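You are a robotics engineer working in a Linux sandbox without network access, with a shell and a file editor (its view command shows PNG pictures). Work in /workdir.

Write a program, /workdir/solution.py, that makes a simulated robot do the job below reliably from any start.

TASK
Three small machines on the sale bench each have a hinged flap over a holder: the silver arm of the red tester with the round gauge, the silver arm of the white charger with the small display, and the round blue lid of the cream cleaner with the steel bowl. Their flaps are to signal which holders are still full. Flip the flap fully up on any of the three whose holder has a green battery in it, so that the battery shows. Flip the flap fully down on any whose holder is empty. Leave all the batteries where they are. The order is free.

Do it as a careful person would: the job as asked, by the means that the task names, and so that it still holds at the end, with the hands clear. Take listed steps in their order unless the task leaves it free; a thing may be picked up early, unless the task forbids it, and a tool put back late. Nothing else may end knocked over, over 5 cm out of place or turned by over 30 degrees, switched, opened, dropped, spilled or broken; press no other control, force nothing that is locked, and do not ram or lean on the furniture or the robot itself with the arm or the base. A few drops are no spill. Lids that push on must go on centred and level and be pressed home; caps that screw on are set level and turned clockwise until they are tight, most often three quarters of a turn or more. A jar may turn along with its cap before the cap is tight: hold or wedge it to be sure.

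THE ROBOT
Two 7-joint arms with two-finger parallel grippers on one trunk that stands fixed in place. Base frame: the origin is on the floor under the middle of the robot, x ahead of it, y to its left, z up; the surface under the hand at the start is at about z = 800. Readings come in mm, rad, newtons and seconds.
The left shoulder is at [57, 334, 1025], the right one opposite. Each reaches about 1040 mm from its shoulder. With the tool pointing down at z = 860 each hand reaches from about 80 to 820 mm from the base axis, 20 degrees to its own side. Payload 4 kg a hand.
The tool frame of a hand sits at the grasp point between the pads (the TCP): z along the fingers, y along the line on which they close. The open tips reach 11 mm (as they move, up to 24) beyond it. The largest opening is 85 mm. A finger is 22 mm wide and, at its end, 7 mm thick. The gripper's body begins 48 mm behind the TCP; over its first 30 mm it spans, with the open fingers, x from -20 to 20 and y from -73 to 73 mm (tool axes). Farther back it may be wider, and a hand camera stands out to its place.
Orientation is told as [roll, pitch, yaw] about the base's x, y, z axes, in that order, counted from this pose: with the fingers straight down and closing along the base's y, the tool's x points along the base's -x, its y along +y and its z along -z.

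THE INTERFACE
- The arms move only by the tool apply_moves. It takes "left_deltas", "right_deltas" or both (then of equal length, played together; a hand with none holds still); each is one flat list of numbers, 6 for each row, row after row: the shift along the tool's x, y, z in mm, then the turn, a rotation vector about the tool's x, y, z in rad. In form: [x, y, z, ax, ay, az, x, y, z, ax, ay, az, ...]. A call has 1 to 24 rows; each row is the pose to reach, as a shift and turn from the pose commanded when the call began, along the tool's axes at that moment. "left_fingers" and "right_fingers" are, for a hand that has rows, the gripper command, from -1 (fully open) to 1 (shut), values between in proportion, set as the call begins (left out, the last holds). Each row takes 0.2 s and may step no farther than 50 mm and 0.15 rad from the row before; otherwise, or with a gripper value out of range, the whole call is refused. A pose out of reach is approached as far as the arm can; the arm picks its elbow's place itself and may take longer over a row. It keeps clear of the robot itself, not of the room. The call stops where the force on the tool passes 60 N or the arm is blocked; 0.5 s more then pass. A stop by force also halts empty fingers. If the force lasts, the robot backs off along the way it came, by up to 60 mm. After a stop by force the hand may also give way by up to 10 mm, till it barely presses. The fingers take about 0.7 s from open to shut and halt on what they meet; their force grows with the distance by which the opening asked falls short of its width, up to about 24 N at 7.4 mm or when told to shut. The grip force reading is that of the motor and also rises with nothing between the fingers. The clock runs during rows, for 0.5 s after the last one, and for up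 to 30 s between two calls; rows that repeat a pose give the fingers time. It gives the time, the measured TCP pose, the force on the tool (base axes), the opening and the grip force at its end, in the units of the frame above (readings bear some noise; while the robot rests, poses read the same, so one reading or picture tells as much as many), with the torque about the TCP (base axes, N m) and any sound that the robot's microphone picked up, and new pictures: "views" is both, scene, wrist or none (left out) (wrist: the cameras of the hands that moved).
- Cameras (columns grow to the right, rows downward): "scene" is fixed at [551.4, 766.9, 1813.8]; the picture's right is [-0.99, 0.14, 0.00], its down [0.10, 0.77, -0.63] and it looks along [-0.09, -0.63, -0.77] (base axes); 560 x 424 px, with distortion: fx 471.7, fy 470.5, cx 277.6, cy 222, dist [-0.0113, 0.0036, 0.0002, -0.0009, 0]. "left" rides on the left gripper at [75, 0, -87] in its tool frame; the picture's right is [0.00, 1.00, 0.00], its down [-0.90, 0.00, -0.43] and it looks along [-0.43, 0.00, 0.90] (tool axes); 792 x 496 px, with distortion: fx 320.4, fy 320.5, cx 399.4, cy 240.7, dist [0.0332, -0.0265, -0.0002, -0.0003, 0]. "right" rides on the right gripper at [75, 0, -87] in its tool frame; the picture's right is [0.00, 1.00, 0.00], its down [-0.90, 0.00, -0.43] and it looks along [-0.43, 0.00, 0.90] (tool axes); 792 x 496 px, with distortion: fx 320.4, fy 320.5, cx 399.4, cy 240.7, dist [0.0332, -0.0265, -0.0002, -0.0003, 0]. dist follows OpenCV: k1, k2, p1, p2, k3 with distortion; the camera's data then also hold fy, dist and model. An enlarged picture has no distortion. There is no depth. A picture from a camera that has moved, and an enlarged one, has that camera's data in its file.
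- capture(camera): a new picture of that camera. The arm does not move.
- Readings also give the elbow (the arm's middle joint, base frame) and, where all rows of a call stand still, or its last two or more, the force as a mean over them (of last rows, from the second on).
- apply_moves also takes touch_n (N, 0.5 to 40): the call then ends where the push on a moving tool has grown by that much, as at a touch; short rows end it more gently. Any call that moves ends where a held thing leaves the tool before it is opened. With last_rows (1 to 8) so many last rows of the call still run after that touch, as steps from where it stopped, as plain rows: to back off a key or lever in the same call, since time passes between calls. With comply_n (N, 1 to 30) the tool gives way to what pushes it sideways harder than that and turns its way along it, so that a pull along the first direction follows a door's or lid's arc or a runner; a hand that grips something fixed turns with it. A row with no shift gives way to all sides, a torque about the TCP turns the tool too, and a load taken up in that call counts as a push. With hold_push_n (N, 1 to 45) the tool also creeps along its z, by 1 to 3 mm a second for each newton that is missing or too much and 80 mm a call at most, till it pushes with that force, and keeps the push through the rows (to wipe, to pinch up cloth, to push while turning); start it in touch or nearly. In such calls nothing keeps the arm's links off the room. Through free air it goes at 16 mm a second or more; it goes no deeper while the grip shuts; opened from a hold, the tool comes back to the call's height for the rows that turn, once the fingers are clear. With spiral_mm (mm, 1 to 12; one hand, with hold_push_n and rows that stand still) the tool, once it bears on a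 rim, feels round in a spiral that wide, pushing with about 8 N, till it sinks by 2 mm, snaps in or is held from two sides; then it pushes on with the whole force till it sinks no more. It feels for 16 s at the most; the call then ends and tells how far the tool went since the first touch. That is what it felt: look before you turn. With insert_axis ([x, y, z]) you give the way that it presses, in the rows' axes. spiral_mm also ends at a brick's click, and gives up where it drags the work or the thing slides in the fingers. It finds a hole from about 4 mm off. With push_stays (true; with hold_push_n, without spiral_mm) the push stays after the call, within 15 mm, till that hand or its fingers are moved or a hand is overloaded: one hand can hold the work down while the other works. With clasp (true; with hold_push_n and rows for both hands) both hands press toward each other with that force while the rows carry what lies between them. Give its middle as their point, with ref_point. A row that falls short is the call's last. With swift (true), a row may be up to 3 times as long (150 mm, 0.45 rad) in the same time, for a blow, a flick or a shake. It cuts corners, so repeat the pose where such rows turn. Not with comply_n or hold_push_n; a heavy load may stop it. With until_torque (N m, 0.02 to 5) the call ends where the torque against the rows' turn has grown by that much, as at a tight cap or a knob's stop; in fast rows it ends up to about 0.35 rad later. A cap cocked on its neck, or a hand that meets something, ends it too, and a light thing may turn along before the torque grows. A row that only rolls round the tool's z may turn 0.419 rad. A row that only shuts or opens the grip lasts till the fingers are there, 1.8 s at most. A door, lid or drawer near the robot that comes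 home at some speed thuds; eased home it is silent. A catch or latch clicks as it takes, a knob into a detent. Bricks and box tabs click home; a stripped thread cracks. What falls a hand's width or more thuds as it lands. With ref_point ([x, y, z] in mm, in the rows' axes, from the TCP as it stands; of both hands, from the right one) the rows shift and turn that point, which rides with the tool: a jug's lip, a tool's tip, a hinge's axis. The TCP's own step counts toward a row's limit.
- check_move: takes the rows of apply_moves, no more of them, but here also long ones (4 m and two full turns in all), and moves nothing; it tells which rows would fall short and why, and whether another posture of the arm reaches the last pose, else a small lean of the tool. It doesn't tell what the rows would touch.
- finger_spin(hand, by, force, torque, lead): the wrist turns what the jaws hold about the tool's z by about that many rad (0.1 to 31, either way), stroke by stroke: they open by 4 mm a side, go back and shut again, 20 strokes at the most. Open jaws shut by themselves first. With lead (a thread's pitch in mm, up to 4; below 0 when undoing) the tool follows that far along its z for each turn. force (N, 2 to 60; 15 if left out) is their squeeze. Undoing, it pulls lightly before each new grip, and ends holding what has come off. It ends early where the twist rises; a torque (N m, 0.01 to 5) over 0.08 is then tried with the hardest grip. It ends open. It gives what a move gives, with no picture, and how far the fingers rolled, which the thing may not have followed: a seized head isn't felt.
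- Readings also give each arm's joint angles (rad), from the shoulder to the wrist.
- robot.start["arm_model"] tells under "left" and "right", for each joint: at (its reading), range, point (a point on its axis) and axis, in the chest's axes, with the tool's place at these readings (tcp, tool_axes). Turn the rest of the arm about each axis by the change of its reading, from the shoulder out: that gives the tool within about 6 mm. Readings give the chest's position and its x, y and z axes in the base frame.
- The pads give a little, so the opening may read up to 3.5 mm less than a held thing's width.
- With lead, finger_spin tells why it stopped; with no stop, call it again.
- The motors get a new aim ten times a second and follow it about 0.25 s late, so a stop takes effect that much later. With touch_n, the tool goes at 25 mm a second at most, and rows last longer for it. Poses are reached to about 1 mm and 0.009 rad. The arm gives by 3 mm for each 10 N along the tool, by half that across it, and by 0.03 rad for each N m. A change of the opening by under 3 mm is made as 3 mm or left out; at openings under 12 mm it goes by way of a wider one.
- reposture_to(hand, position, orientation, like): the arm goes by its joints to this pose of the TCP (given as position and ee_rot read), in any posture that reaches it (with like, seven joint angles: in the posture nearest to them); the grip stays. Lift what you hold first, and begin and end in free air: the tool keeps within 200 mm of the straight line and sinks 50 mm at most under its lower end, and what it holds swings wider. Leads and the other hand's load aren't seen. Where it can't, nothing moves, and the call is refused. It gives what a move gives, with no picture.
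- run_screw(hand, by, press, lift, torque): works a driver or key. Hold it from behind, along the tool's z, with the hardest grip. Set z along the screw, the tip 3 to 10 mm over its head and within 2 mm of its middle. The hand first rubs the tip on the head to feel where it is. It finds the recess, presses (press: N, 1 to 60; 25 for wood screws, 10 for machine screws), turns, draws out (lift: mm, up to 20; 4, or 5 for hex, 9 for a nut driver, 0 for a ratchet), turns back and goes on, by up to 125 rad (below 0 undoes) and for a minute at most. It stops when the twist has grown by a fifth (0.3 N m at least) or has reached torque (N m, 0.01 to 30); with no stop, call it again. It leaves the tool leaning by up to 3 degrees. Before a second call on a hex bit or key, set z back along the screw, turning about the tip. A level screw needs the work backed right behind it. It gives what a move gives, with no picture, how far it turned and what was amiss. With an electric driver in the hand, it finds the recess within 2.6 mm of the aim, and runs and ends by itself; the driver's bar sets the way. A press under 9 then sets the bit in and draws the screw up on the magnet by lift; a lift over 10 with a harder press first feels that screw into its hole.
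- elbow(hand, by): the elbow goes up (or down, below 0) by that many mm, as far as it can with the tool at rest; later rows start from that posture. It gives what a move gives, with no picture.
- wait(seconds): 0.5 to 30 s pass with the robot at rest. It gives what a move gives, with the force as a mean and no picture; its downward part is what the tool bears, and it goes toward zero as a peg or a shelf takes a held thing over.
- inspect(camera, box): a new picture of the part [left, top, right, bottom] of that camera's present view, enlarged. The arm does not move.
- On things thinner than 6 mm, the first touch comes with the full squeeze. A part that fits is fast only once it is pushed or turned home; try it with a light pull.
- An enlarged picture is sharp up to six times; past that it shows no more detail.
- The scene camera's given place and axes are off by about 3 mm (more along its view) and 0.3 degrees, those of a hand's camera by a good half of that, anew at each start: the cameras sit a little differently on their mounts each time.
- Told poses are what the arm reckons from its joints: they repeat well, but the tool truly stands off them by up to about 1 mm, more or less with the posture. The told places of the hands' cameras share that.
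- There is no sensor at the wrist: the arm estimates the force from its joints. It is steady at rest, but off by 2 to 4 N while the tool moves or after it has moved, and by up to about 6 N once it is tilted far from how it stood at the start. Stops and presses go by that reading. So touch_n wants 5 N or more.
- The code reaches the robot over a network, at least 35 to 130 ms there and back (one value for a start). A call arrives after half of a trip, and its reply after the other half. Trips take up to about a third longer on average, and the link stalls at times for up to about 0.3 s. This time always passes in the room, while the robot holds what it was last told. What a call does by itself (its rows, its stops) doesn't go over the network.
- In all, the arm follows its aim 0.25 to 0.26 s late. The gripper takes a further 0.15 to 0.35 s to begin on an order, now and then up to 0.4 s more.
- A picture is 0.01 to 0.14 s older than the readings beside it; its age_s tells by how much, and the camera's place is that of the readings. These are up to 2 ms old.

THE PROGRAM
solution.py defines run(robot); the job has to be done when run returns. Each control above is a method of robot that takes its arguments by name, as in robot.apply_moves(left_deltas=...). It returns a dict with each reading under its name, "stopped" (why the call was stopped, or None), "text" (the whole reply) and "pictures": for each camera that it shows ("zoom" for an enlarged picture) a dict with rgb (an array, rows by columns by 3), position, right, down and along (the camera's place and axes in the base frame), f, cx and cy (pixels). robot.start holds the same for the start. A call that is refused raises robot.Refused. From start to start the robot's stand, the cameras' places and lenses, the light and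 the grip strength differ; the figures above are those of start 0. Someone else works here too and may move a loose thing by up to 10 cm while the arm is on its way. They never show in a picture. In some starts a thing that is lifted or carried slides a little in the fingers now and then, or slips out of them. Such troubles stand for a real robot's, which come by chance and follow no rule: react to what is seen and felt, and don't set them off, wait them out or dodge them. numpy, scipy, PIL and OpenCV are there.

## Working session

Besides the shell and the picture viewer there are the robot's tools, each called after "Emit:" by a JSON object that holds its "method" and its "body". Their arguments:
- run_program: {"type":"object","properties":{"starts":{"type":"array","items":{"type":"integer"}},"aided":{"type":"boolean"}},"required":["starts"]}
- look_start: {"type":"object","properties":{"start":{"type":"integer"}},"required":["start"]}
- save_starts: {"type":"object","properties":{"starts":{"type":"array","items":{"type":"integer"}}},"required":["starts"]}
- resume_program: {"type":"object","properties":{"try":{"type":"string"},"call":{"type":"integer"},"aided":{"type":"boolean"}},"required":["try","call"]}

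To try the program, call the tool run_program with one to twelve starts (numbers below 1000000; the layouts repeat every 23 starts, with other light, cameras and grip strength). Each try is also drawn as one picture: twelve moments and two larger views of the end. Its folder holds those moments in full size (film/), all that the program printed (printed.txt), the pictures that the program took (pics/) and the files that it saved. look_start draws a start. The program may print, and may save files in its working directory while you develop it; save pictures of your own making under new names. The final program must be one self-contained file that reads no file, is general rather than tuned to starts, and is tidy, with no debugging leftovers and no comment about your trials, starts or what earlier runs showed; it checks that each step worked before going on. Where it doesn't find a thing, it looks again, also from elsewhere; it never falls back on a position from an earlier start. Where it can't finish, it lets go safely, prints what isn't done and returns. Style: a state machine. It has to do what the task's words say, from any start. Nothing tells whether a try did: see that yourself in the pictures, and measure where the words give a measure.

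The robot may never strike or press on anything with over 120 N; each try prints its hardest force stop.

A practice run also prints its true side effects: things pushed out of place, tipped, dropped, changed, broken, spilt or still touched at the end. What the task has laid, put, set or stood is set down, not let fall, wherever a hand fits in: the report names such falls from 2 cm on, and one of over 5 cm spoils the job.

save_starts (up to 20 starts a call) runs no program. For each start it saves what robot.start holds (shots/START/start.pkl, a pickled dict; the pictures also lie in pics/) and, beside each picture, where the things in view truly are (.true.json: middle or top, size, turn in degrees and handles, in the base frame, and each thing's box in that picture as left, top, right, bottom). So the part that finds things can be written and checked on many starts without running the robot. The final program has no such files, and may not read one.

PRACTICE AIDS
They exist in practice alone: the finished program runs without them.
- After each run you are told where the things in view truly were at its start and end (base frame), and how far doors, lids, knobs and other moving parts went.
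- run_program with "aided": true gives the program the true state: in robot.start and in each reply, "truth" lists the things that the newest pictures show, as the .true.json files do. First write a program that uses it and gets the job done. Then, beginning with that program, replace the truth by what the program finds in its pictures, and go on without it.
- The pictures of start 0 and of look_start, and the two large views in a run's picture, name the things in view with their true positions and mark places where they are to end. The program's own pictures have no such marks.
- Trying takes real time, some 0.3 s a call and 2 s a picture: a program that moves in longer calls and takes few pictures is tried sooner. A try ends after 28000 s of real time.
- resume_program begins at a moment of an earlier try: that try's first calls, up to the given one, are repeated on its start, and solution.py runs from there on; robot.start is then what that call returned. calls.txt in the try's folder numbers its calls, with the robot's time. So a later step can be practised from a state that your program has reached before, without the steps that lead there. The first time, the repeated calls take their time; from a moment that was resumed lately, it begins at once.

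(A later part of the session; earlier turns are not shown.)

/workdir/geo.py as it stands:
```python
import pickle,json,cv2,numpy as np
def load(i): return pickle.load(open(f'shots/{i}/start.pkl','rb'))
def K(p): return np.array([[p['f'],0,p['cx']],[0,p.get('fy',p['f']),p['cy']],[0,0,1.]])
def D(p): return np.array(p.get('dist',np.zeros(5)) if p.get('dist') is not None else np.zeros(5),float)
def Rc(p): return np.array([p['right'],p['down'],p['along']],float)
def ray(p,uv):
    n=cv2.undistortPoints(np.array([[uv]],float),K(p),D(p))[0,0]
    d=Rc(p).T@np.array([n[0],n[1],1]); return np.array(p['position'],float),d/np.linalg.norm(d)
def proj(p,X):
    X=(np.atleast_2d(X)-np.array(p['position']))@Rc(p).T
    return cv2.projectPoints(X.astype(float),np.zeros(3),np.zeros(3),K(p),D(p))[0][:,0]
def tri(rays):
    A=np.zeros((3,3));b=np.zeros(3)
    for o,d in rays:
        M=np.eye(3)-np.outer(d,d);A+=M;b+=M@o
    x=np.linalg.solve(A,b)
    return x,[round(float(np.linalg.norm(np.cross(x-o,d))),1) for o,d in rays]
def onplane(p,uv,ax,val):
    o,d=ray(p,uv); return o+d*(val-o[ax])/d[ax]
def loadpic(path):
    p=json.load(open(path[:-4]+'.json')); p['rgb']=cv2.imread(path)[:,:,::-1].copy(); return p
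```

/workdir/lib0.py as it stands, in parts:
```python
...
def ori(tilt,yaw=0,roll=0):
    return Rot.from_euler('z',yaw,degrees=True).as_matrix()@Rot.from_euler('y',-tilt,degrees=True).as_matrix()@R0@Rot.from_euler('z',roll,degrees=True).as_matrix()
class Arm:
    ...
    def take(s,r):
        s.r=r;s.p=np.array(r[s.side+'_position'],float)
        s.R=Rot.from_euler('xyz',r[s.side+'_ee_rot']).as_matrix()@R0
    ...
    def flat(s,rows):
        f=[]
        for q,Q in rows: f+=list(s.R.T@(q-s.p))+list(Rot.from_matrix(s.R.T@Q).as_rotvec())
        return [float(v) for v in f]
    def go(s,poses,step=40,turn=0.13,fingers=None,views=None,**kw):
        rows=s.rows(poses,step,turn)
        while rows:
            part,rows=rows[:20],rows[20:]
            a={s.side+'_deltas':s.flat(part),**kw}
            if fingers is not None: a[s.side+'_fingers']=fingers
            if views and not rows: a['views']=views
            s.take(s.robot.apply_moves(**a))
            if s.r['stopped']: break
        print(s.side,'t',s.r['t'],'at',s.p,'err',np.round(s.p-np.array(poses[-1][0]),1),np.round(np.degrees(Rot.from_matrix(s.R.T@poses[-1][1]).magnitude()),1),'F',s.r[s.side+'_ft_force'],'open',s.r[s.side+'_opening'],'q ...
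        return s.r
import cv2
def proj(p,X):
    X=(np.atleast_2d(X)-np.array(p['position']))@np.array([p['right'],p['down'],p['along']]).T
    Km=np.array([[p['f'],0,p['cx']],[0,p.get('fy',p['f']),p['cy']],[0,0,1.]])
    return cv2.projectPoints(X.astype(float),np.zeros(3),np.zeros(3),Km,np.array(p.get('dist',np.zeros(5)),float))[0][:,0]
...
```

View /workdir/runs/006_start0/film.png

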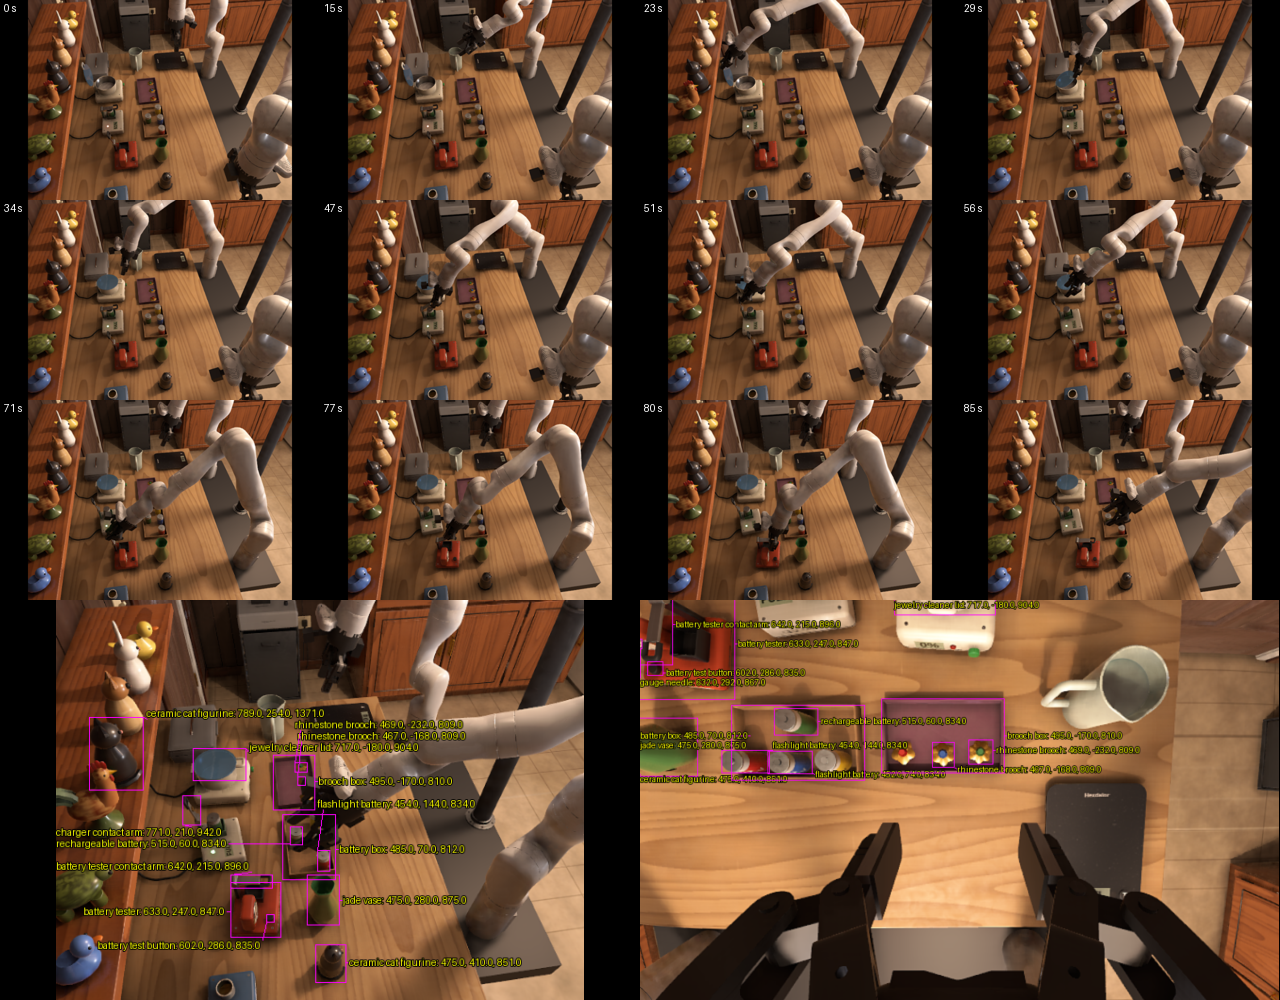

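```bash
cd /workdir; python3 - <<'E'
s=open('lib0.py').read()
s=s.replace("""            s.take(s.robot.apply_moves(**a))
            if s.r['stopped']: break
        print(s.side,'t',s.r['t'],'at',s.p,'err',np.round(s.p-np.array(poses[-1][0]),1),np.round(np.degrees(Rot.from_matrix(s.R.T@poses[-1][1]).magnitude()),1),'F',s.r[s.side+'_ft_force'],'open',s.r[s.side+'_opening'],'q',s.r[s.side+'_joint angles'],s.r['stopped'])
""","""            s.take(s.robot.apply_moves(**a));mp=s.p
            for l in s.r['text'].split('\\n'):
                if l.startswith('heard'): print('   ',l)
            if s.r['stopped']: break
            s.p,s.R=part[-1]
        s.log=f"{s.side[0]} t {s.r['t']} err {np.round(mp-np.array(poses[-1][0]),1)} F {s.r[s.side+'_ft_force']} open {s.r[s.side+'_opening']} {s.r['stopped'] or ''}"
        if s.r['stopped']: print(s.log)
""")
open('lib0.py','w').write(s)
E
cat lib0.py > solution.py; cat >> solution.py <<'E'
def tr(r,name):
    for t in r.get('truth',[]):
        if t['name']==name: return t
def show(A,tag,name):
    t=tr(A.r,name);print(tag,t and (t['now'],t['pivot'],t['axis'][0]),A.log);return t
def flip(A,name,piv,rad,width,a0,a1,tilt,depth=13):
    piv=np.array(piv,float)
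    def pose(a,back=0):
        Q=ori(tilt(a),0,180)
        return piv+rad*np.array([-np.cos(np.radians(a)),0,np.sin(np.radians(a))])-Q[:,2]*(depth+back),Q
    pre=1-2*(width+26)/85
    A.go([pose(a0,70)],fingers=pre)
    A.go([pose(a0)],step=15)
    A.go([pose(a0)]*4,fingers=1,views='scene');show(A,'grip',name)
    for b0,b1 in zip(np.linspace(a0,a1,3),np.linspace(a0,a1,3)[1:]):
        A.go([pose(a) for a in np.linspace(b0,b1,8)[1:]],views='scene');show(A,b1,name)
    A.go([pose(a1)]*4,fingers=pre,views='scene');show(A,'open',name)
    A.go([pose(a1)]*10);A.go([pose(a1,70)],step=20,views='scene');return show(A,'away',name)
def run(robot):
    R=Arm(robot,'right');L=Arm(robot,'left')
    T={t['name']:t for t in robot.start['truth']}
    R.go([(R.p,ori(0,0,90)),(R.p,ori(0,0,180))]);L.go([(L.p,ori(0,0,90)),(L.p,ori(0,0,180))])
    n='jewelry cleaner lid';t=T[n]
    for a in (55,15):
        if abs(t['now']-a)>5 and t['now']>a: t=flip(R,n,t['pivot'],144,41,t['now'],a,lambda a:45)
    R.go([([560,-100,1100],ori(45,0,180))])
    n='charger contact arm';t=T[n]
    for a in (45,80):
        t=flip(R,n,t['pivot'],63,32,t['now'],a,lambda a:30)
    R.go([([400,-200,1150],ori(20,0,180))])
    L.go([([520,250,1120],ori(30,0,180))])
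    n='battery tester contact arm';t=T[n]
    for a in (55,15):
        if t['now']>a+5: t=flip(L,n,t['pivot'],63,32,t['now'],a,lambda a:25)
E
```

```text
(no output)
```

Emit:
{"method": "run_program", "body": {"starts": [0], "aided": true}}

```text
start 0: the program ran to its end; ended at 111 s after 55 calls; force stops 0; side effects: none; picture: runs/007_start0/film.png
truly, at the start (base frame, mm): battery tester contact arm middle [696.0, 220.0, 930.0], turned to 100.0 degrees (shut 0.0, open 100.0); jewelry cleaner lid middle [815.0, -180.0, 975.0], turned to 100.0 degrees (shut 0.0, open 100.0); charger contact arm middle [717.0, 20.0, 910.0], turned to 4.1 degrees (shut 0.0, open 100.0); daylight light bulb middle [485.0, 570.0, 869.0], turned 90.0 degrees; porch light bulb middle [485.0, 650.0, 869.0], turned 90.0 degrees; flashlight battery middle [454.0, 4.0, 834.0], turned -95.0 degrees; rhinestone brooch middle [467.0, -168.0, 809.0], turned -86.0 degrees; rhinestone brooch middle [468.0, -100.0, 809.0], turned -86.0 degrees; rhinestone brooch middle [469.0, -232.0, 809.0], turned -97.0 degrees; brooch box middle [495.0, -170.0, 810.0], turned -90.0 degrees; frosted light bulb middle [485.0, 730.0, 869.0], turned 90.0 degrees; flashlight battery middle [452.0, 74.0, 834.0], turned -84.0 degrees; rechargeable battery middle [515.0, 60.0, 834.0], turned 90.0 degrees; ceramic cat figurine middle [475.0, 410.0, 851.0], turned -90.0 degrees; bulb holder block middle [485.0, 650.0, 820.0], turned -90.0 degrees; battery box middle [485.0, 70.0, 812.0], turned -90.0 degrees
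truly, at the end (base frame, mm): battery tester contact arm middle [658.0, 220.0, 905.0], turned to 15.1 degrees (shut 0.0, open 100.0); jewelry cleaner lid middle [730.0, -180.0, 904.0], turned to -0.0 degrees (shut 0.0, open 100.0); charger contact arm middle [745.0, 20.0, 942.0], turned to 80.6 degrees (shut 0.0, open 100.0); battery test button middle [609.0, 285.0, 835.0], slid to -0.0 (shut 0.0, open 4.0); battery tester middle [645.0, 250.0, 847.0], turned -90.0 degrees; jade vase middle [475.0, 280.0, 875.0], turned -90.0 degrees; flashlight battery middle [454.0, 144.0, 834.0], turned -87.0 degrees; rechargeable battery middle [515.0, 60.0, 834.0], turned 90.0 degrees; flashlight battery middle [452.0, 74.0, 834.0], turned -84.0 degrees; rechargeable battery middle [710.0, 20.0, 874.0], turned 90.0 degrees; battery box middle [485.0, 70.0, 812.0], turned -90.0 degrees; battery charger middle [705.0, 50.0, 851.0], turned -90.0 degrees; ceramic cat figurine middle [475.0, 410.0, 851.0], turned -90.0 degrees; flashlight battery middle [454.0, 4.0, 834.0], turned -95.0 degrees; bulb tester middle [695.0, 470.0, 833.0], turned -90.0 degrees; bulb test button middle [675.0, 505.0, 847.0], slid to -0.0 (shut 0.0, open 4.0)
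truly, parts that move: battery tester contact arm turns from 0 (shut) to 100 (open) degrees: 100 at the start, 15.1 to 100 on the way, 15.1 at the end; jewelry cleaner lid turns from 0 (shut) to 100 (open) degrees: 100 at the start, -0 to 100 on the way, -0 at the end; charger contact arm turns from 0 (shut) to 100 (open) degrees: 4.1 at the start, 4.1 to 80.6 on the way, 80.6 at the end; jewelry cleaner start button slides from 0 (shut) to 4 (open) mm: -0 at the start, -0 to -0 on the way, -0 at the end; cash box lid turns from 0 (shut) to 105 (open) degrees: -0 at the start, -0 to -0 on the way, -0 at the end; battery test button slides from 0 (shut) to 4 (open) mm: -0 at the start, -0 to -0 on the way, -0 at the end; bulb test button slides from 0 (shut) to 4 (open) mm: -0 at the start, -0 to -0 on the way, -0 at the end
-0.5 -0.6  0.2] F [-4.2, 1.1, 1.1] open 39.3 
33.4 (32.7, [802.0, -180.0, 903.0], 0.0) r t 36.1 err [ 0.  -0.6  0.4] F [-2.5, -1.4, 1.6] open 39.3 
15.0 (13.3, [802.0, -180.0, 903.0], 0.0) r t 38.0 err [-0.  -0.6  0.2] F [-2.9, -0.5, 2.6] open 39.3 
    heard: thud
open (-0.0, [802.0, -180.0, 903.0], 0.0) r t 40.0 err [-0.  -0.5  0.1] F [-2.5, 0.4, 1.5] open 67.2 
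away (-0.0, [802.0, -180.0, 903.0], 0.0) r t 43.9 err [-0.5 -1.1  0. ] F [-1.8, -0.3, -0.3] open 67.2 
grip (4.1, [751.0, 20.0, 908.0], 0.0) r t 50.2 err [ 0.1 -0.1  0.3] F [-2.4, -0.6, 1.3] open 31.5 
24.549999999999997 (24.4, [751.0, 20.0, 908.0], 0.0) r t 52.2 err [-0.2 -0.4  0.5] F [-1.4, -0.2, -3.2] open 31.5 
45.0 (45.0, [751.0, 20.0, 908.0], 0.0) r t 54.1 err [-0.1 -0.4  0.9] F [-5.8, -0.5, -0.6] open 31.5 
open (45.4, [751.0, 20.0, 908.0], 0.0) r t 56.1 err [ 0.3 -0.7  0.2] F [-4.1, -0.6, 1.0] open 58.8 
away (45.4, [751.0, 20.0, 908.0], 0.0) r t 60.0 err [ 0.2 -0.7  0.1] F [-1.2, 0.9, -0.8] open 58.8 
grip (45.3, [751.0, 20.0, 908.0], 0.01) r t 64.5 err [ 0.1 -0.4  0.4] F [-1.0, 2.1, 0.7] open 31.5 
62.7 (63.1, [751.0, 20.0, 908.0], 0.01) r t 66.4 err [ 0.3 -0.6  0.5] F [-3.1, 1.5, -0.2] open 31.5 
80.0 (80.5, [751.0, 20.0, 908.0], 0.01) r t 68.4 err [ 0.2 -0.8  0.2] F [-3.5, 3.0, -0.3] open 31.5 
open (80.6, [751.0, 20.0, 908.0], 0.01) r t 70.2 err [ 0.1 -0.7  0.1] F [-1.6, 1.5, 0.4] open 58.8 
away (80.6, [751.0, 20.0, 908.0], 0.01) r t 74.1 err [-0.5 -0.9  0.6] F [-1.0, 0.5, -2.1] open 58.8 
grip (100.0, [691.0, 220.0, 896.0], 0.0) l t 86.6 err [-0.2  0.3 -0.2] F [-0.5, -0.1, -1.5] open 31.5 
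77.5 (77.9, [691.0, 220.0, 896.0], 0.0) l t 88.5 err [-0.1 -0.2 -0.2] F [1.0, -0.1, -0.8] open 31.5 
55.0 (55.4, [690.0, 220.0, 896.0], 0.0) l t 90.5 err [-0.2 -0.1  0.4] F [3.0, -1.7, 0.0] open 31.5 
open (55.4, [690.0, 220.0, 896.0], 0.0) l t 92.3 err [-0.2  0.   0.3] F [1.3, -0.3, -0.9] open 58.8 
away (55.4, [690.0, 220.0, 896.0], 0.0) l t 96.2 err [-0.1 -0.3 -0.5] F [0.8, -0.3, -0.9] open 58.8 
grip (55.3, [690.0, 220.0, 896.0], 0.0) l t 101.2 err [-0.7 -0.2 -0. ] F [-1.5, 2.2, 1.4] open 31.5 
35.2 (35.5, [690.0, 220.0, 896.0], 0.0) l t 103.2 err [-0.2  0.1  0.2] F [1.1, 2.6, 1.1] open 31.5 
15.0 (15.3, [690.0, 220.0, 896.0], 0.0) l t 105.2 err [-0.2 -0.3  0.2] F [1.6, 2.8, 1.9] open 31.5 
open (15.1, [691.0, 219.0, 896.0], 0.01) l t 106.9 err [-0.4 -0.8  0. ] F [0.8, 0.4, -1.4] open 58.8 
away (15.1, [691.0, 219.0, 896.0], 0.01) l t 110.9 err [-0.7  0.1 -0.7] F [-0.6, 0.3, -1.0] open 58.8
```

```bash
cd /workdir; head -8 runs/007_start0/printed.txt
```

```text
grip (100.0, [802.0, -180.0, 903.0], 0.0) r t 19.6 err [ 0.1 -0.5  0.5] F [-1.8, 0.1, 0.4] open 39.6 
77.5 (75.6, [802.0, -180.0, 903.0], 0.0) r t 21.5 err [-0.2 -0.3  0.2] F [0.4, 2.6, 3.0] open 39.6 
55.0 (51.8, [802.0, -180.0, 903.0], 0.0) r t 23.5 err [ 1.3 -0.6 -1.1] F [1.1, 1.0, -1.8] open 39.3 
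open (51.8, [802.0, -180.0, 903.0], 0.0) r t 25.9 err [ 1.4 -0.6 -1.1] F [-2.0, 0.6, 2.0] open 67.5 
away (51.8, [802.0, -180.0, 903.0], 0.0) r t 29.8 err [-0.8 -1.   0.6] F [-3.0, 1.1, 0.7] open 67.5 
grip (51.8, [802.0, -180.0, 903.0], 0.0) r t 34.1 err [-0.5 -0.6  0.2] F [-4.2, 1.1, 1.1] open 39.3 
33.4 (32.7, [802.0, -180.0, 903.0], 0.0) r t 36.1 err [ 0.  -0.6  0.4] F [-2.5, -1.4, 1.6] open 39.3 
15.0 (13.3, [802.0, -180.0, 903.0], 0.0) r t 38.0 err [-0.  -0.6  0.2] F [-2.9, -0.5, 2.6] open 39.3 
```

```bash
cd /workdir; cat lib0.py > collect.py; cat >> collect.py <<'E'
M={'tester':dict(n='battery tester contact arm',piv=(46,-30,96),rad=63,depth=13,w=32,tilt=25,view=(-115,350),aim=40,lo=(-60,-75,0),hi=(65,75,185)),
'charger':dict(n='charger contact arm',piv=(46,-30,108),rad=63,depth=13,w=32,tilt=30,view=(-115,360),aim=40,lo=(-60,-75,0),hi=(65,75,195)),
'cleaner':dict(n='jewelry cleaner lid',piv=(77,0,103),rad=136,depth=20,w=41,tilt=48,view=(-160,420),aim=45,lo=(-80,-75,0),hi=(105,75,235))}
DATA=[]
def tr(r,name):
    for t in r.get('truth',[]):
        if t['name']==name: return t
def show(A,tag,name):
    t=tr(A.r,name);print(tag,t and (t['now'],t['pivot'],t['axis'][0]),A.log);return t
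def keep(kind,k,p,r):
    p=dict(p);p['rgb']=cv2.imencode('.png',p['rgb'])[1]
    DATA.append(dict(kind=kind,m=k,pic=p,truth=r.get('truth')))
def views(robot,A,k,org):
    m=M[k]
    for dy in (-100,100):
        Q=ori(m['aim'],0,180);cam=org+[m['view'][0],dy+m['piv'][1]*.5,m['view'][1]]
        r=A.go([(cam-Q@[75,0,-87],Q)],fingers=-1,views='wrist');p=r['pictures'][A.side];keep('wide',k,p,r)
        c=np.array([[a,b,d] for a in (m['lo'][0],m['hi'][0]) for b in (-75,75) for d in (0,m['hi'][2])],float)
        c=c[~((c[:,0]<0)&(c[:,2]>0))];uv=proj(p,org+np.vstack([c,[m['lo'][0],m['piv'][1],m['piv'][2]+10]]))
        box=[int(max(0,uv[:,0].min())),int(max(0,uv[:,1].min())),int(min(792,uv[:,0].max())),int(min(496,uv[:,1].max()))]
        z=robot.inspect(camera=A.side,box=box);keep('zoom',k,z['pictures']['zoom'],r)
        print(k,A.log,r[A.side+'_joint angles'],r[A.side+'_elbow'],box,z['text'][-50:-33])
def flip(robot,A,k,t,a1):
    m=M[k];name=m['n'];piv=np.array(t['pivot'],float);a0=t['now']
    def pose(a,back=0):
        Q=ori(m['tilt'],0,180)
        return piv+m['rad']*np.array([-np.cos(np.radians(a)),0,np.sin(np.radians(a))])-Q[:,2]*(m['depth']+back),Q
    pre=1-2*(m['w']+16)/85
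    r=A.go([pose(a0,60)],fingers=pre,views='wrist');keep('hover',k,r['pictures'][A.side],r)
    A.go([pose(a0)],step=15)
    A.go([pose(a0)]*4,fingers=1,views='scene');show(A,'grip',name)
    for b0,b1 in zip(np.linspace(a0,a1,3),np.linspace(a0,a1,3)[1:]):
        A.go([pose(a) for a in np.linspace(b0,b1,14)[1:]],views='scene');show(A,b1,name)
    A.go([pose(a1)]*4,fingers=pre)
    r=A.go([pose(a1,60)],step=20,views='wrist');keep('hover',k,r['pictures'][A.side],r);return show(A,'away',name)
def run(robot):
    R=Arm(robot,'right');L=Arm(robot,'left')
    T={t['name']:t for t in robot.start['truth']}
    for A,s in ((L,1),(R,-1)):
        A.go([([330,350*s,1200],ori(0,0,90)),([330,350*s,1200],ori(20,0,180))])
    for A,s,ks in ((R,-1,('cleaner','charger')),(L,1,('tester',))):
        r=A.go([([450,100*s,1190],ori(40,0,180))],views='wrist');keep('survey',None,r['pictures'][A.side],r)
        if s<0:
            c=robot.check_move(right_deltas=A.flat([(np.array([600,-100,1100.]),A.R),(np.array([1100,0,1000.]),A.R)]));print(c)
            c=robot.check_move(right_deltas=A.flat([(np.array([600,-100,1100.]),A.R)]));print(c)
        for k in ks:
            t=T[M[k]['n']];org=np.array(t['pivot'])-M[k]['piv']
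            views(robot,A,k,org);flip(robot,A,k,t,102 if k=='charger' else -2);views(robot,A,k,org)
        r=A.go([([450,100*s,1190],ori(40,0,180))],views='wrist');keep('survey',None,r['pictures'][A.side],r)
        A.go([([330,350*s,1200],ori(20,0,180))])
    pickle.dump(DATA,open('data.pkl','wb'))
E
cp collect.py solution.py
```

```text
(no output)
```

Emit:
{"method": "run_program", "body": {"starts": [1], "aided": true}}

```text
start 1: the program ran to its end; ended at 100 s after 57 calls; force stops 0; side effects: none; picture: runs/008_start1/film.png
truly, at the start (base frame, mm): battery tester contact arm middle [746.0, 170.0, 930.0], turned to 100.0 degrees (shut 0.0, open 100.0); jewelry cleaner lid middle [865.0, -230.0, 975.0], turned to 100.0 degrees (shut 0.0, open 100.0); charger contact arm middle [767.0, -30.0, 910.0], turned to 4.1 degrees (shut 0.0, open 100.0); daylight light bulb middle [535.0, 520.0, 869.0], turned 90.0 degrees; porch light bulb middle [535.0, 600.0, 869.0], turned 90.0 degrees; flashlight battery middle [504.0, -46.0, 834.0], turned -95.0 degrees; frosted light bulb middle [535.0, 680.0, 869.0], turned 90.0 degrees; rhinestone brooch middle [518.0, -150.0, 809.0], turned -86.0 degrees; flashlight battery middle [502.0, 24.0, 834.0], turned -84.0 degrees; rhinestone brooch middle [517.0, -218.0, 809.0], turned -86.0 degrees; brooch box middle [545.0, -220.0, 810.0], turned -90.0 degrees; rechargeable battery middle [565.0, 10.0, 834.0], turned 90.0 degrees; rhinestone brooch middle [519.0, -282.0, 809.0], turned -97.0 degrees; bulb holder block middle [535.0, 600.0, 820.0], turned -90.0 degrees; flashlight battery middle [504.0, 94.0, 834.0], turned -87.0 degrees; battery box middle [535.0, 20.0, 812.0], turned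 -90.0 degrees
truly, at the end (base frame, mm): battery tester contact arm middle [706.0, 169.0, 896.0], turned to 0.0 degrees (shut 0.0, open 100.0); jewelry cleaner lid middle [780.0, -230.0, 904.0], turned to -0.0 degrees (shut 0.0, open 100.0); charger contact arm middle [810.0, -32.0, 942.0], turned to 99.7 degrees (shut 0.0, open 100.0); jade vase middle [525.0, 230.0, 875.0], turned -90.0 degrees; ceramic cat figurine middle [525.0, 360.0, 851.0], turned -90.0 degrees; parcel scale middle [355.0, -480.0, 809.0], turned -90.0 degrees; daylight light bulb middle [535.0, 520.0, 869.0], turned 90.0 degrees; parcel scale tare button middle [269.0, -535.0, 819.0], slid to -0.0 (shut 0.0, open 2.0); rhinestone brooch middle [519.0, -282.0, 809.0], turned -97.0 degrees; water pitcher middle [595.0, -436.0, 865.0], turned 90.0 degrees
truly, parts that move: battery tester contact arm turns from 0 (shut) to 100 (open) degrees: 100 at the start, -0 to 100 on the way, 0 at the end; jewelry cleaner lid turns from 0 (shut) to 100 (open) degrees: 100 at the start, -0 to 100 on the way, -0 at the end; charger contact arm turns from 0 (shut) to 100 (open) degrees: 4.1 at the start, 4.1 to 100 on the way, 99.7 at the end; parcel scale tare button slides from 0 (shut) to 2 (open) mm: -0 at the start, -0 to -0 on the way, -0 at the end; jewelry cleaner start button slides from 0 (shut) to 4 (open) mm: -0 at the start, -0 to -0 on the way, -0 at the end; cash box lid turns from 0 (shut) to 105 (open) degrees: -0 at the start, -0 to -0 on the way, -0 at the end; gauge needle turns from 0 (shut) to 120 (open) degrees: -0 at the start, -0 to -0 on the way, -0 at the end; battery test button slides from 0 (shut) to 4 (open) mm: -0 at the start, -0 to -0 on the way, -0 at the end
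 -0.852, 1.81, 0.475, 0.44, -0.405] [115.9, -390.0, 1437.9] [183, 7, 381, 289] 1.78 times; 
cleaner r t 40.5 err [ 0.5  0.  -0.5] F [1.1, -0.4, -0.3] open 85.1  [0.035, 0.318, -0.653, 1.655, 0.962, 0.757, -1.166] [187.9, -332.1, 1426.0] [414, 8, 612, 289] 1.78 times; 
charger r t 41.9 err [-0.3  0.3 -0.7] F [0.2, -1.0, -1.4] open 85.1  [0.091, 0.442, -0.614, 1.63, 0.988, 0.75, -1.203] [237.0, -319.9, 1407.0] [102, 29, 366, 272] 2.05 times; 
charger r t 43.7 err [ 0.1 -0.1 -0.7] F [1.4, -0.8, -0.1] open 85.1  [0.56, 0.726, -0.559, 1.136, 1.052, 1.105, -1.306] [298.0, -187.9, 1342.1] [406, 30, 648, 273] 2.06 times; 
grip (4.1, [801.0, -30.0, 908.0], 0.0) r t 48.7 err [-0.4 -0.3 -0.1] F [0.0, -1.2, -0.3] open 31.4 
53.050000000000004 (53.7, [801.0, -32.0, 909.0], 0.03) r t 52.0 err [-0.3 -0.8  0.4] F [-0.7, -3.9, -2.3] open 31.4 
102.0 (100.0, [804.0, -31.0, 910.0], 0.0) r t 55.2 err [-0.7 -0.3  1.2] F [-3.2, -3.4, -2.6] open 31.4 
away (99.7, [804.0, -32.0, 908.0], -0.01) r t 58.9 err [-0.3 -0.3 -0.3] F [1.3, -0.5, -2.7] open 48.5 
charger r t 61.3 err [ 0.9  0.2 -0.1] F [2.1, -1.4, 0.0] open 85.1  [0.086, 0.449, -0.625, 1.62, 0.986, 0.761, -1.199] [239.1, -321.1, 1406.0] [100, 30, 366, 273] 2.05 times; 
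charger r t 63.9 err [ 0.2 -1.1  0.2] F [0.5, 0.4, -1.9] open 85.1  [0.541, 0.731, -0.593, 1.138, 1.073, 1.117, -1.312] [301.9, -192.0, 1341.0] [405, 30, 647, 272] 2.07 times; 
tester l t 73.8 err [0.3 1.1 0.3] F [1.4, 2.2, -0.3] open 85.1  [0.387, 0.337, -0.347, 1.756, 0.908, 0.7, -1.295] [188.9, 284.0, 1422.9] [104, 29, 367, 271] 2.06 times; 
tester l t 75.7 err [0.3 0.5 0.2] F [1.7, 0.3, -0.5] open 85.1  [-0.209, 0.161, -0.393, 1.988, 0.496, 0.349, -0.565] [121.9, 349.0, 1441.2] [408, 29, 652, 271] 2.07 times; 
grip (100.0, [741.0, 170.0, 896.0], 0.0) l t 82.0 err [0.6 0.2 0.2] F [-1.4, 1.3, 0.3] open 31.4 
49.0 (49.6, [739.0, 169.0, 896.0], 0.01) l t 85.2 err [ 0.1 -0.4  0.7] F [3.3, -1.1, 1.6] open 31.4 
    heard: click
-2.0 (-0.0, [739.0, 169.0, 896.0], 0.01) l t 88.5 err [-0.   0.1  3.1] F [-0.8, 2.8, 6.2] open 31.4 
away (0.0, [739.0, 169.0, 896.0], 0.01) l t 92.1 err [0.  0.3 0.1] F [0.7, 0.3, -1.1] open 48.5 
tester l t 93.6 err [-0.3  0.7  0.1] F [-0.2, 1.4, -1.0] open 85.1  [0.52, 0.316, -0.173, 1.77, 0.84, 0.646, -1.251] [175.9, 270.1, 1424.8] [103, 29, 366, 272] 2.05 times; 
tester l t 95.4 err [-0.1  0.1  0.7] F [0.9, 2.2, 0.3] open 85.1  [-0.08, 0.147, -0.241, 1.998, 0.4, 0.328, -0.48] [119.0, 340.0, 1441.0] [407, 32, 649, 272] 2.09 times;
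```

```bash
cd /workdir; head -12 runs/008_start1/printed.txt | cut -c1-900; ls runs/008_start1; cat > dv.py <<'E'
import pickle,cv2,numpy as np,glob
def data(run):
    f=glob.glob(f'runs/{run}*/**/data.pkl',recursive=True)[0]
    D=pickle.load(open(f,'rb'))
    for d in D: d['pic']['rgb']=cv2.imdecode(d['pic']['rgb'],1)
    return D
def sheet(ims,out,n,W):
    ims=[cv2.resize(np.ascontiguousarray(i[:,:,::-1]),(W,int(W*496/792)),interpolation=cv2.INTER_AREA) for i in ims]
    while len(ims)%n: ims.append(ims[0]*0)
    cv2.imwrite(out,np.vstack([np.hstack(ims[k:k+n]) for k in range(0,len(ims),n)]))
E
python3 -c "
from dv import *
D=data('008')
sheet([d['pic']['rgb'] for d in D if d['kind'] in('zoom',)]+[d['pic']['rgb'] for d in D if d['kind'] in('hover',)]+[d['pic']['rgb'] for d in D if d['kind'] in('survey',)][::2],'v/a.png',4,470)
"
```

```text
{'stopped': None, 'text': 'right hand would fall short: row 2 (row 2: joint 4 at its end (1 is at the shoulder); short by 221.0 mm and 0.0 rad; no clear posture reaches the last pose from here)', 'right hand would fall short': 'row 2 (row 2: joint 4 at its end (1 is at the shoulder); short by 221.0 mm and 0.0 rad; no clear posture reaches the last pose from here)', 'truth': [{'name': 'battery tester contact arm', 'centre': [746.0, 170.0, 930.0], 'handles': [[755.0, 170.0, 978.0]], 'moves': 'turns', 'axis': [0.0, 1.0, 0.0], 'pivot': [741.0, 170.0, 896.0], 'now': 100.0, 'shut_open': [0.0, 100.0]}, {'name': 'jewelry cleaner lid', 'centre': [865.0, -230.0, 975.0], 'handles': [[879.0, -230.0, 1050.0]], 'moves': 'turns', 'axis': [0.0, 1.0, 0.0], 'pivot': [852.0, -230.0, 903.0], 'now': 100.0, 'shut_open': [0.0, 100.0]}, {'name': 'charger contact arm', 'centre': [767.0, -30.0, 910.0], 'handles':
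{'stopped': None, 'text': 'every row is in reach', 'every row is in reach': '', 'truth': [{'name': 'battery tester contact arm', 'centre': [746.0, 170.0, 930.0], 'handles': [[755.0, 170.0, 978.0]], 'moves': 'turns', 'axis': [0.0, 1.0, 0.0], 'pivot': [741.0, 170.0, 896.0], 'now': 100.0, 'shut_open': [0.0, 100.0]}, {'name': 'jewelry cleaner lid', 'centre': [865.0, -230.0, 975.0], 'handles': [[879.0, -230.0, 1050.0]], 'moves': 'turns', 'axis': [0.0, 1.0, 0.0], 'pivot': [852.0, -230.0, 903.0], 'now': 100.0, 'shut_open': [0.0, 100.0]}, {'name': 'charger contact arm', 'centre': [767.0, -30.0, 910.0], 'handles': [[718.0, -30.0, 914.0]], 'moves': 'turns', 'axis': [0.0, 1.0, 0.0], 'pivot': [801.0, -30.0, 908.0], 'now': 4.1, 'shut_open': [0.0, 100.0]}, {'name': 'flashlight battery', 'centre': [504.0, -46.0, 834.0], 'size': [33.0, 33.0, 61.0], 'yaw': -95.0, 'tilt': 0, 'foot_top_z': [804.0, 865.0]},
cleaner r t 18.0 err [-0.1 -0.4 -0. ] F [0.7, -0.7, -0.7] open 85.1  [-0.454, 0.159, -0.515, 1.817, 0.236, 0.407, -0.206] [114.1, -363.3, 1441.1] [184, 10, 382, 290] 1.79 times; 
cleaner r t 19.8 err [-0.3  0.2 -0. ] F [0.0, -1.3, -0.4] open 85.1  [0.257, 0.272, -0.349, 1.662, 0.822, 0.682, -1.075] [169.1, -306.9, 1431.1] [414, 9, 611, 289] 1.79 times; 
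grip (100.0, [852.0, -230.0, 903.0], 0.0) r t 25.3 err [-0.5 -0.6  0.3] F [-1.0, -0.5, -0.6] open 39.2 
49.0 (49.7, [852.0, -230.0, 903.0], 0.0) r t 28.5 err [-1.4 -0.7  1.5] F [0.4, -0.5, 1.9] open 38.9 
    heard: thud
-2.0 (-0.0, [852.0, -230.0, 903.0], 0.0) r t 31.8 err [-4.2 -0.8  3.9] F [-9.0, -1.9, 6.6] open 39.2 
away (-0.0, [852.0, -230.0, 903.0], 0.0) r t 36.0 err [-0.3 -0.3 -0.1] F [1.8, -1.7, -0.2] open 57.4 
cleaner r t 38.7 err [-0.9 -0.4  0.2] F [0.4, -1.6, -0.5] open 85.1  [-0.721, 0.206, -0.852, 1.81, 0.475, 0.44, -0.405] [115.9, -390.0, 1437.9] [183, 7, 381, 289] 1.78 times; 
cleaner r t 40.5 err [ 0.5  0.  -0.5] F [1.1, -0.4, -0.3] open 85.1  [0.035, 0.318, -0.653, 1.655, 0.962, 0.757, -1.166] [187.9, -332.1, 1426.0] [414, 8, 612, 289] 1.78 times; 
charger r t 41.9 err [-0.3  0.3 -0.7] F [0.2, -1.0, -1.4] open 85.1  [0.091, 0.442, -0.614, 1.63, 0.988, 0.75, -1.203] [237.0, -319.9, 1407.0] [102, 29, 366, 272] 2.05 times; 
calls.txt
data.pkl
film
film.png
pics
printed.txt
solution.py
```

View /workdir/v/a.png

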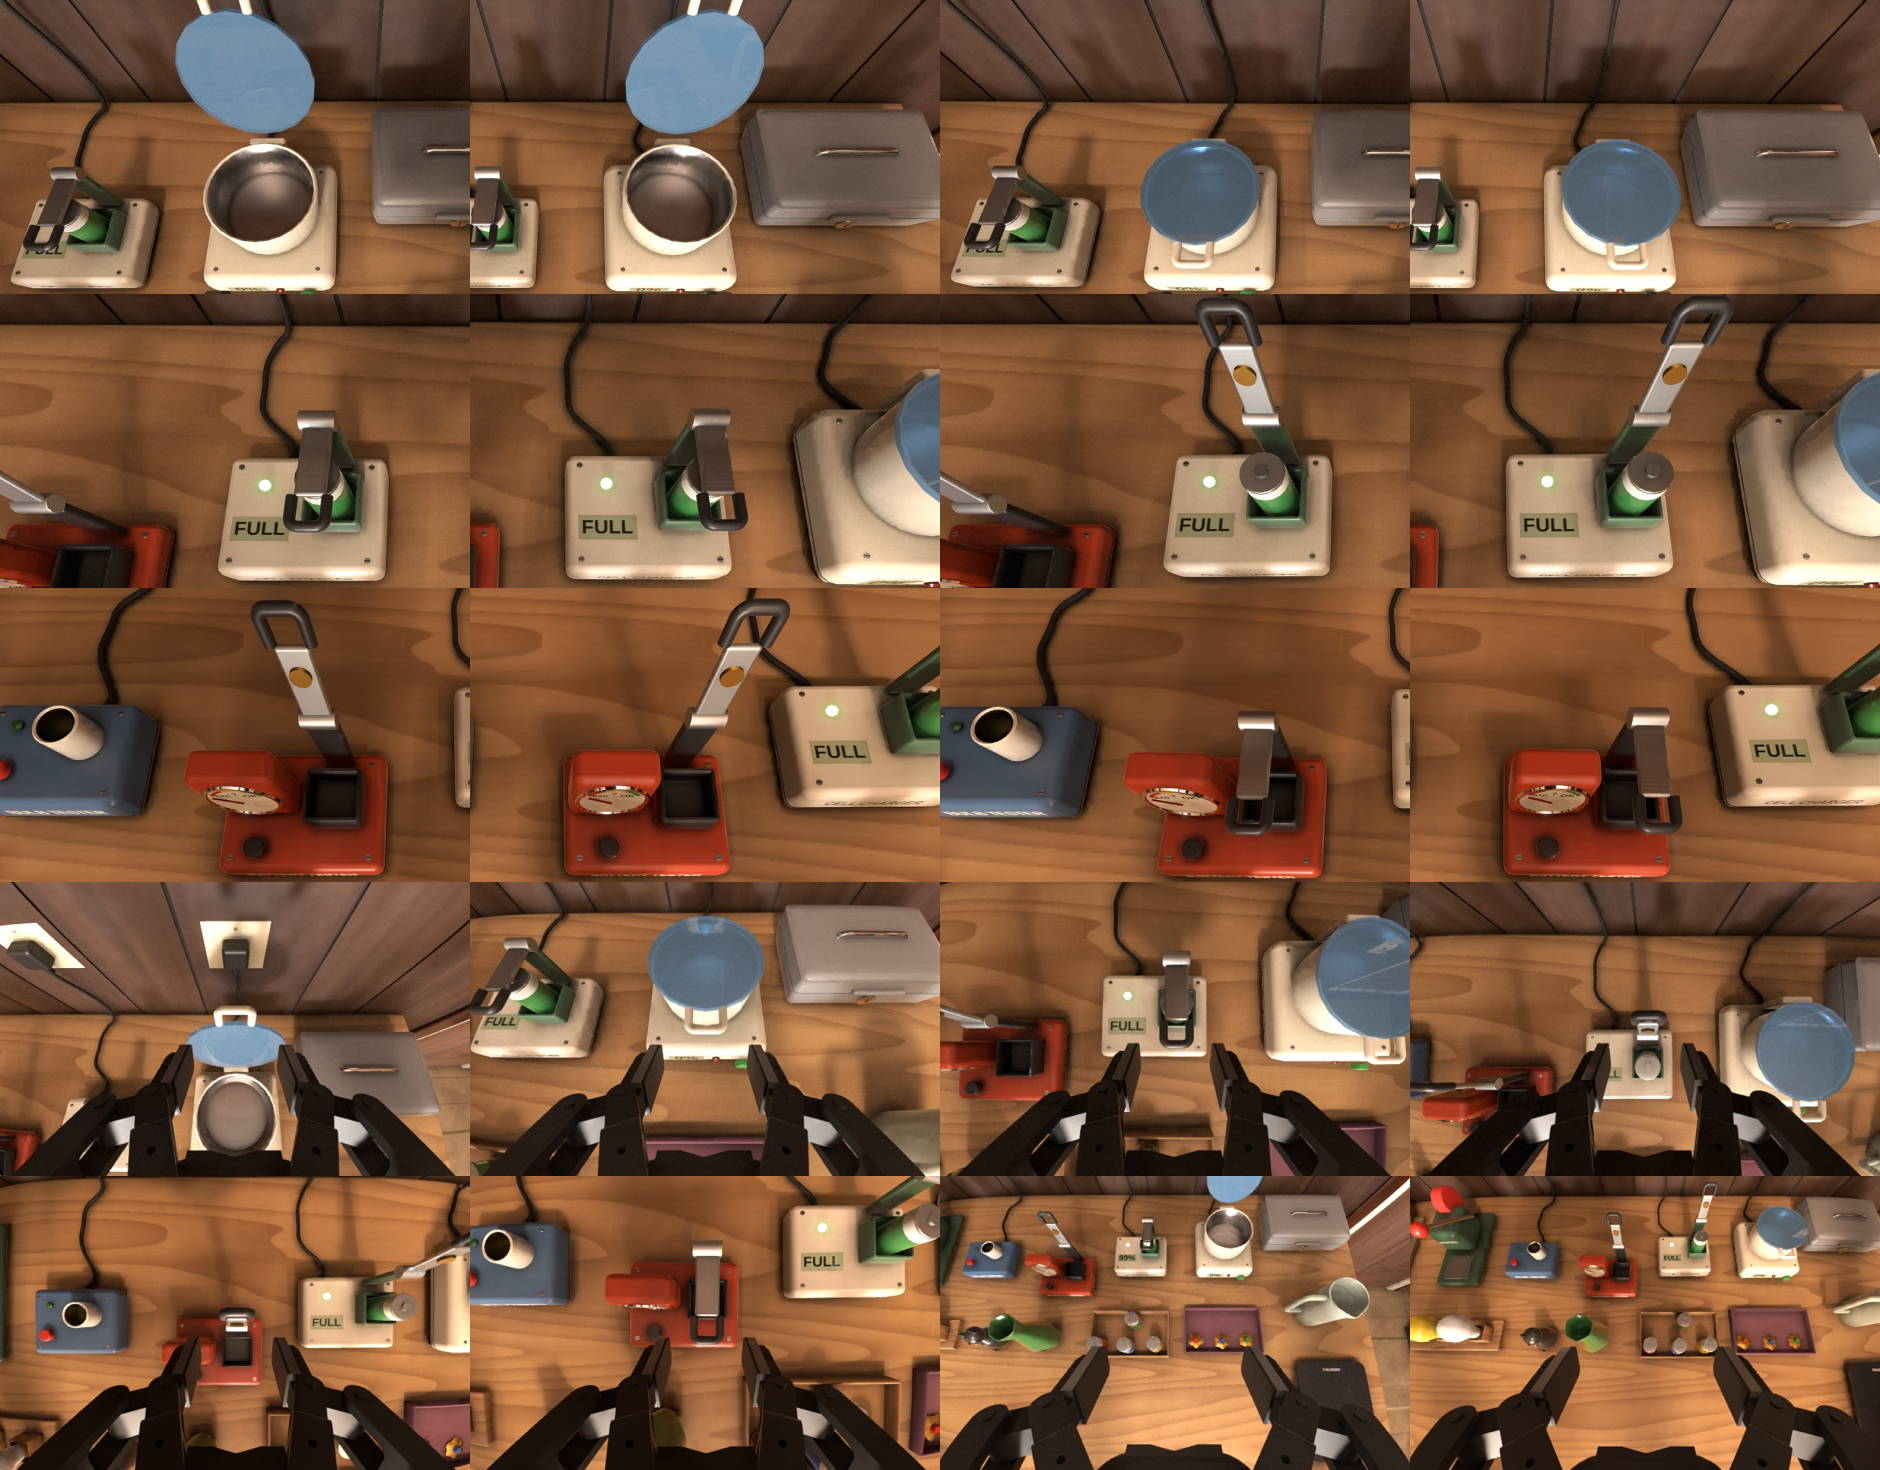

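```bash
cd /workdir; cat > col.py <<'E'
from geo import *
np.set_printoptions(precision=2,suppress=True,linewidth=200)
for i in range(23):
    s=load(i);p=s['pictures']['right']
    T={t['name']:t for c in ('scene','left','right') for t in json.load(open(f'shots/{i}/pics/000_{c}.true.json'))['things']}
    o=np.array(T['jewelry cleaner lid']['pivot'])-[802,-180,903]
    im=cv2.GaussianBlur(p['rgb'].astype(np.float32),(0,0),1)
    L=np.log(im+4);C=np.dstack([L[...,0]-L[...,1],L[...,1]-L[...,2],L[...,1]])
    w=np.median(C[:280].reshape(-1,3),0)
    out=[]
    for X in ([665,-180,850],[620,-80,800],[610,250,828],[815,-180,935],[499,60,835],[688,20,852],[693.5,20,880],[530,-170,803]):
        u,v=proj(p,o+X)[0].round().astype(int)
        out.append(C[min(v,495),min(u,791)]-w)
    print(i,w,*out)
E
python3 col.py
```

```text
0 [0.38 0.51 4.67] [-0.21 -0.23  0.34] [0.03 0.03 0.  ] [ 0.81  0.24 -0.8 ] [-0.53 -0.61 -0.12] [-0.62  0.27 -0.38] [-0.49 -0.23 -0.38] [-0.72  0.14 -0.34] [ 0.12 -0.49 -0.43]
1 [0.37 0.46 4.78] [-0.21 -0.25  0.35] [ 0.02  0.02 -0.04] [ 0.75  0.16 -1.02] [-0.28 -0.4  -0.07] [-0.66  0.28 -0.38] [-0.47 -0.28  0.1 ] [-0.89  0.16  0.11] [ 0.11 -0.46 -0.48]
2 [0.4  0.54 4.54] [-0.22 -0.26  0.4 ] [ 0.03  0.04 -0.02] [ 0.79  0.28 -0.91] [-0.29 -0.44 -0.25] [-0.72  0.28 -0.24] [-0.48 -0.31  0.07] [-0.85  0.15 -0.03] [ 0.12 -0.48 -0.46]
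3 [0.4  0.51 4.71] [-0.21 -0.24  0.46] [ 0.03  0.04 -0.04] [ 0.79  0.19 -0.81] [-0.58 -0.65  0.15] [-0.73  0.25 -0.26] [-0.55 -0.26 -0.25] [-0.88  0.14 -0.15] [ 0.1  -0.46 -0.4 ]
4 [0.4  0.59 4.54] [-0.22 -0.28  0.47] [0.03 0.04 0.06] [ 0.8   0.24 -1.03] [-0.62 -0.72  0.22] [-0.68  0.23 -0.2 ] [-0.56 -0.35  0.13] [-0.89  0.08  0.18] [ 0.13 -0.49 -0.44]
5 [0.37 0.5  4.62] [-0.2  -0.24  0.5 ] [0.02 0.04 0.09] [ 0.72  0.18 -0.79] [-0.49 -0.6  -0.02] [-0.63  0.24 -0.13] [-0.53 -0.15 -0.17] [-0.69  0.09 -0.11] [ 0.13 -0.48 -0.41]
6 [0.38 0.52 4.48] [-0.2  -0.25  0.35] [0.03 0.04 0.03] [ 0.79  0.17 -0.76] [-0.26 -0.47 -0.63] [-0.68  0.31 -0.3 ] [-0.48 -0.26 -0.31] [-0.71  0.16 -0.3 ] [ 0.15 -0.51 -0.44]
7 [0.27 0.41 4.79] [-0.19 -0.22  0.16] [ 0.04  0.04 -0.05] [ 0.79  0.21 -1.14] [-0.21 -0.37 -0.8 ] [-0.66  0.26 -0.36] [-0.48 -0.17 -0.5 ] [-0.75  0.19 -0.26] [ 0.14 -0.48 -0.46]
8 [0.32 0.47 4.73] [-0.2  -0.24  0.39] [0.03 0.05 0.01] [ 0.7   0.08 -0.87] [-0.48 -0.59 -0.13] [-0.65  0.25 -0.25] [-0.49 -0.2  -0.22] [-0.72  0.15 -0.19] [ 0.13 -0.48 -0.45]
9 [0.41 0.53 4.58] [-0.21 -0.24  0.44] [ 0.03  0.02 -0.04] [ 0.78  0.22 -0.84] [-0.55 -0.63  0.07] [-0.52  0.2  -0.29] [-0.52 -0.27 -0.15] [-0.66 -0.04 -0.26] [ 0.12 -0.48 -0.48]
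10 [0.38 0.5  4.72] [-0.2  -0.23  0.33] [ 0.03  0.02 -0.04] [ 0.75  0.16 -0.98] [-0.57 -0.62 -0.07] [-0.67  0.25 -0.41] [-0.49 -0.22 -0.37] [-0.78  0.17 -0.24] [ 0.14 -0.51 -0.54]
11 [0.34 0.47 4.62] [-0.2  -0.23  0.38] [0.03 0.05 0.03] [ 0.8   0.22 -0.94] [-0.52 -0.61 -0.22] [-0.61  0.2  -0.16] [-0.5  -0.23 -0.25] [-0.71  0.17 -0.26] [ 0.13 -0.47 -0.46]
12 [0.35 0.47 4.65] [-0.2  -0.26  0.52] [ 0.04  0.03 -0.04] [ 0.79  0.16 -0.75] [-0.55 -0.64  0.11] [-0.59  0.26 -0.38] [-0.53 -0.25 -0.44] [-0.78  0.12 -0.37] [ 0.12 -0.47 -0.38]
13 [0.32 0.43 4.87] [-0.19 -0.23  0.3 ] [0.03 0.03 0.02] [ 0.71  0.08 -0.97] [-0.5  -0.57 -0.25] [-0.61  0.27 -0.35] [-0.47 -0.18 -0.32] [-0.73  0.2  -0.24] [ 0.12 -0.47 -0.42]
14 [0.35 0.5  4.87] [-0.2  -0.25  0.46] [0.02 0.04 0.08] [ 0.72  0.11 -0.8 ] [-0.51 -0.59  0.13] [-0.56  0.2  -0.04] [-0.39 -0.21 -0.19] [-0.52  0.01 -0.31] [ 0.13 -0.47 -0.39]
15 [0.37 0.52 4.54] [-0.22 -0.24  0.39] [0.02 0.04 0.01] [ 0.8   0.25 -0.9 ] [-0.28 -0.42 -0.43] [-0.72  0.26 -0.17] [-0.51 -0.21 -0.3 ] [-0.83  0.13 -0.1 ] [ 0.11 -0.49 -0.39]
16 [0.32 0.48 4.69] [-0.2  -0.25  0.46] [0.03 0.04 0.02] [ 0.78  0.15 -0.91] [-0.55 -0.62  0.19] [-0.64  0.22 -0.17] [-0.51 -0.23 -0.03] [-0.82  0.14  0.05] [ 0.13 -0.47 -0.44]
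17 [0.36 0.52 4.63] [-0.21 -0.24  0.48] [0.02 0.05 0.03] [ 0.77  0.19 -0.94] [-0.28 -0.43 -0.47] [-0.69  0.25 -0.24] [-0.5  -0.26 -0.35] [-0.77  0.12 -0.28] [ 0.13 -0.49 -0.39]
18 [0.34 0.52 4.73] [-0.18 -0.25  0.43] [0.02 0.03 0.06] [ 0.78  0.21 -0.93] [-0.49 -0.6  -0.08] [-0.67  0.26 -0.13] [-0.51 -0.2  -0.19] [-0.73  0.12 -0.11] [ 0.12 -0.47 -0.41]
19 [0.4  0.51 4.64] [-0.22 -0.24  0.43] [0.02 0.04 0.03] [ 0.75  0.19 -0.89] [-0.3  -0.41 -0.25] [-0.68  0.26 -0.2 ] [-0.48 -0.31  0.01] [-0.8   0.11 -0.03] [ 0.11 -0.48 -0.43]
20 [0.36 0.52 4.91] [-0.24 -0.25  0.51] [0.02 0.05 0.1 ] [ 0.76  0.16 -0.78] [-0.48 -0.6   0.07] [-0.52  0.2  -0.14] [-0.06 -0.19 -1.1 ] [-0.08 -0.19 -1.14] [ 0.13 -0.46 -0.36]
21 [0.3  0.46 4.69] [-0.2  -0.24  0.49] [0.02 0.04 0.08] [ 0.77  0.19 -0.84] [-0.45 -0.54 -0.09] [-0.56  0.22 -0.12] [-0.1  -0.16 -1.15] [-0.09 -0.18 -1.2 ] [ 0.13 -0.49 -0.42]
22 [0.43 0.51 4.27] [-0.22 -0.26  0.5 ] [0.03 0.05 0.01] [ 0.85  0.3  -0.97] [-0.31 -0.44 -0.22] [-0.75  0.31 -0.16] [-0.49 -0.3   0.03] [-0.87  0.18 -0.05] [ 0.12 -0.5  -0.45]
```

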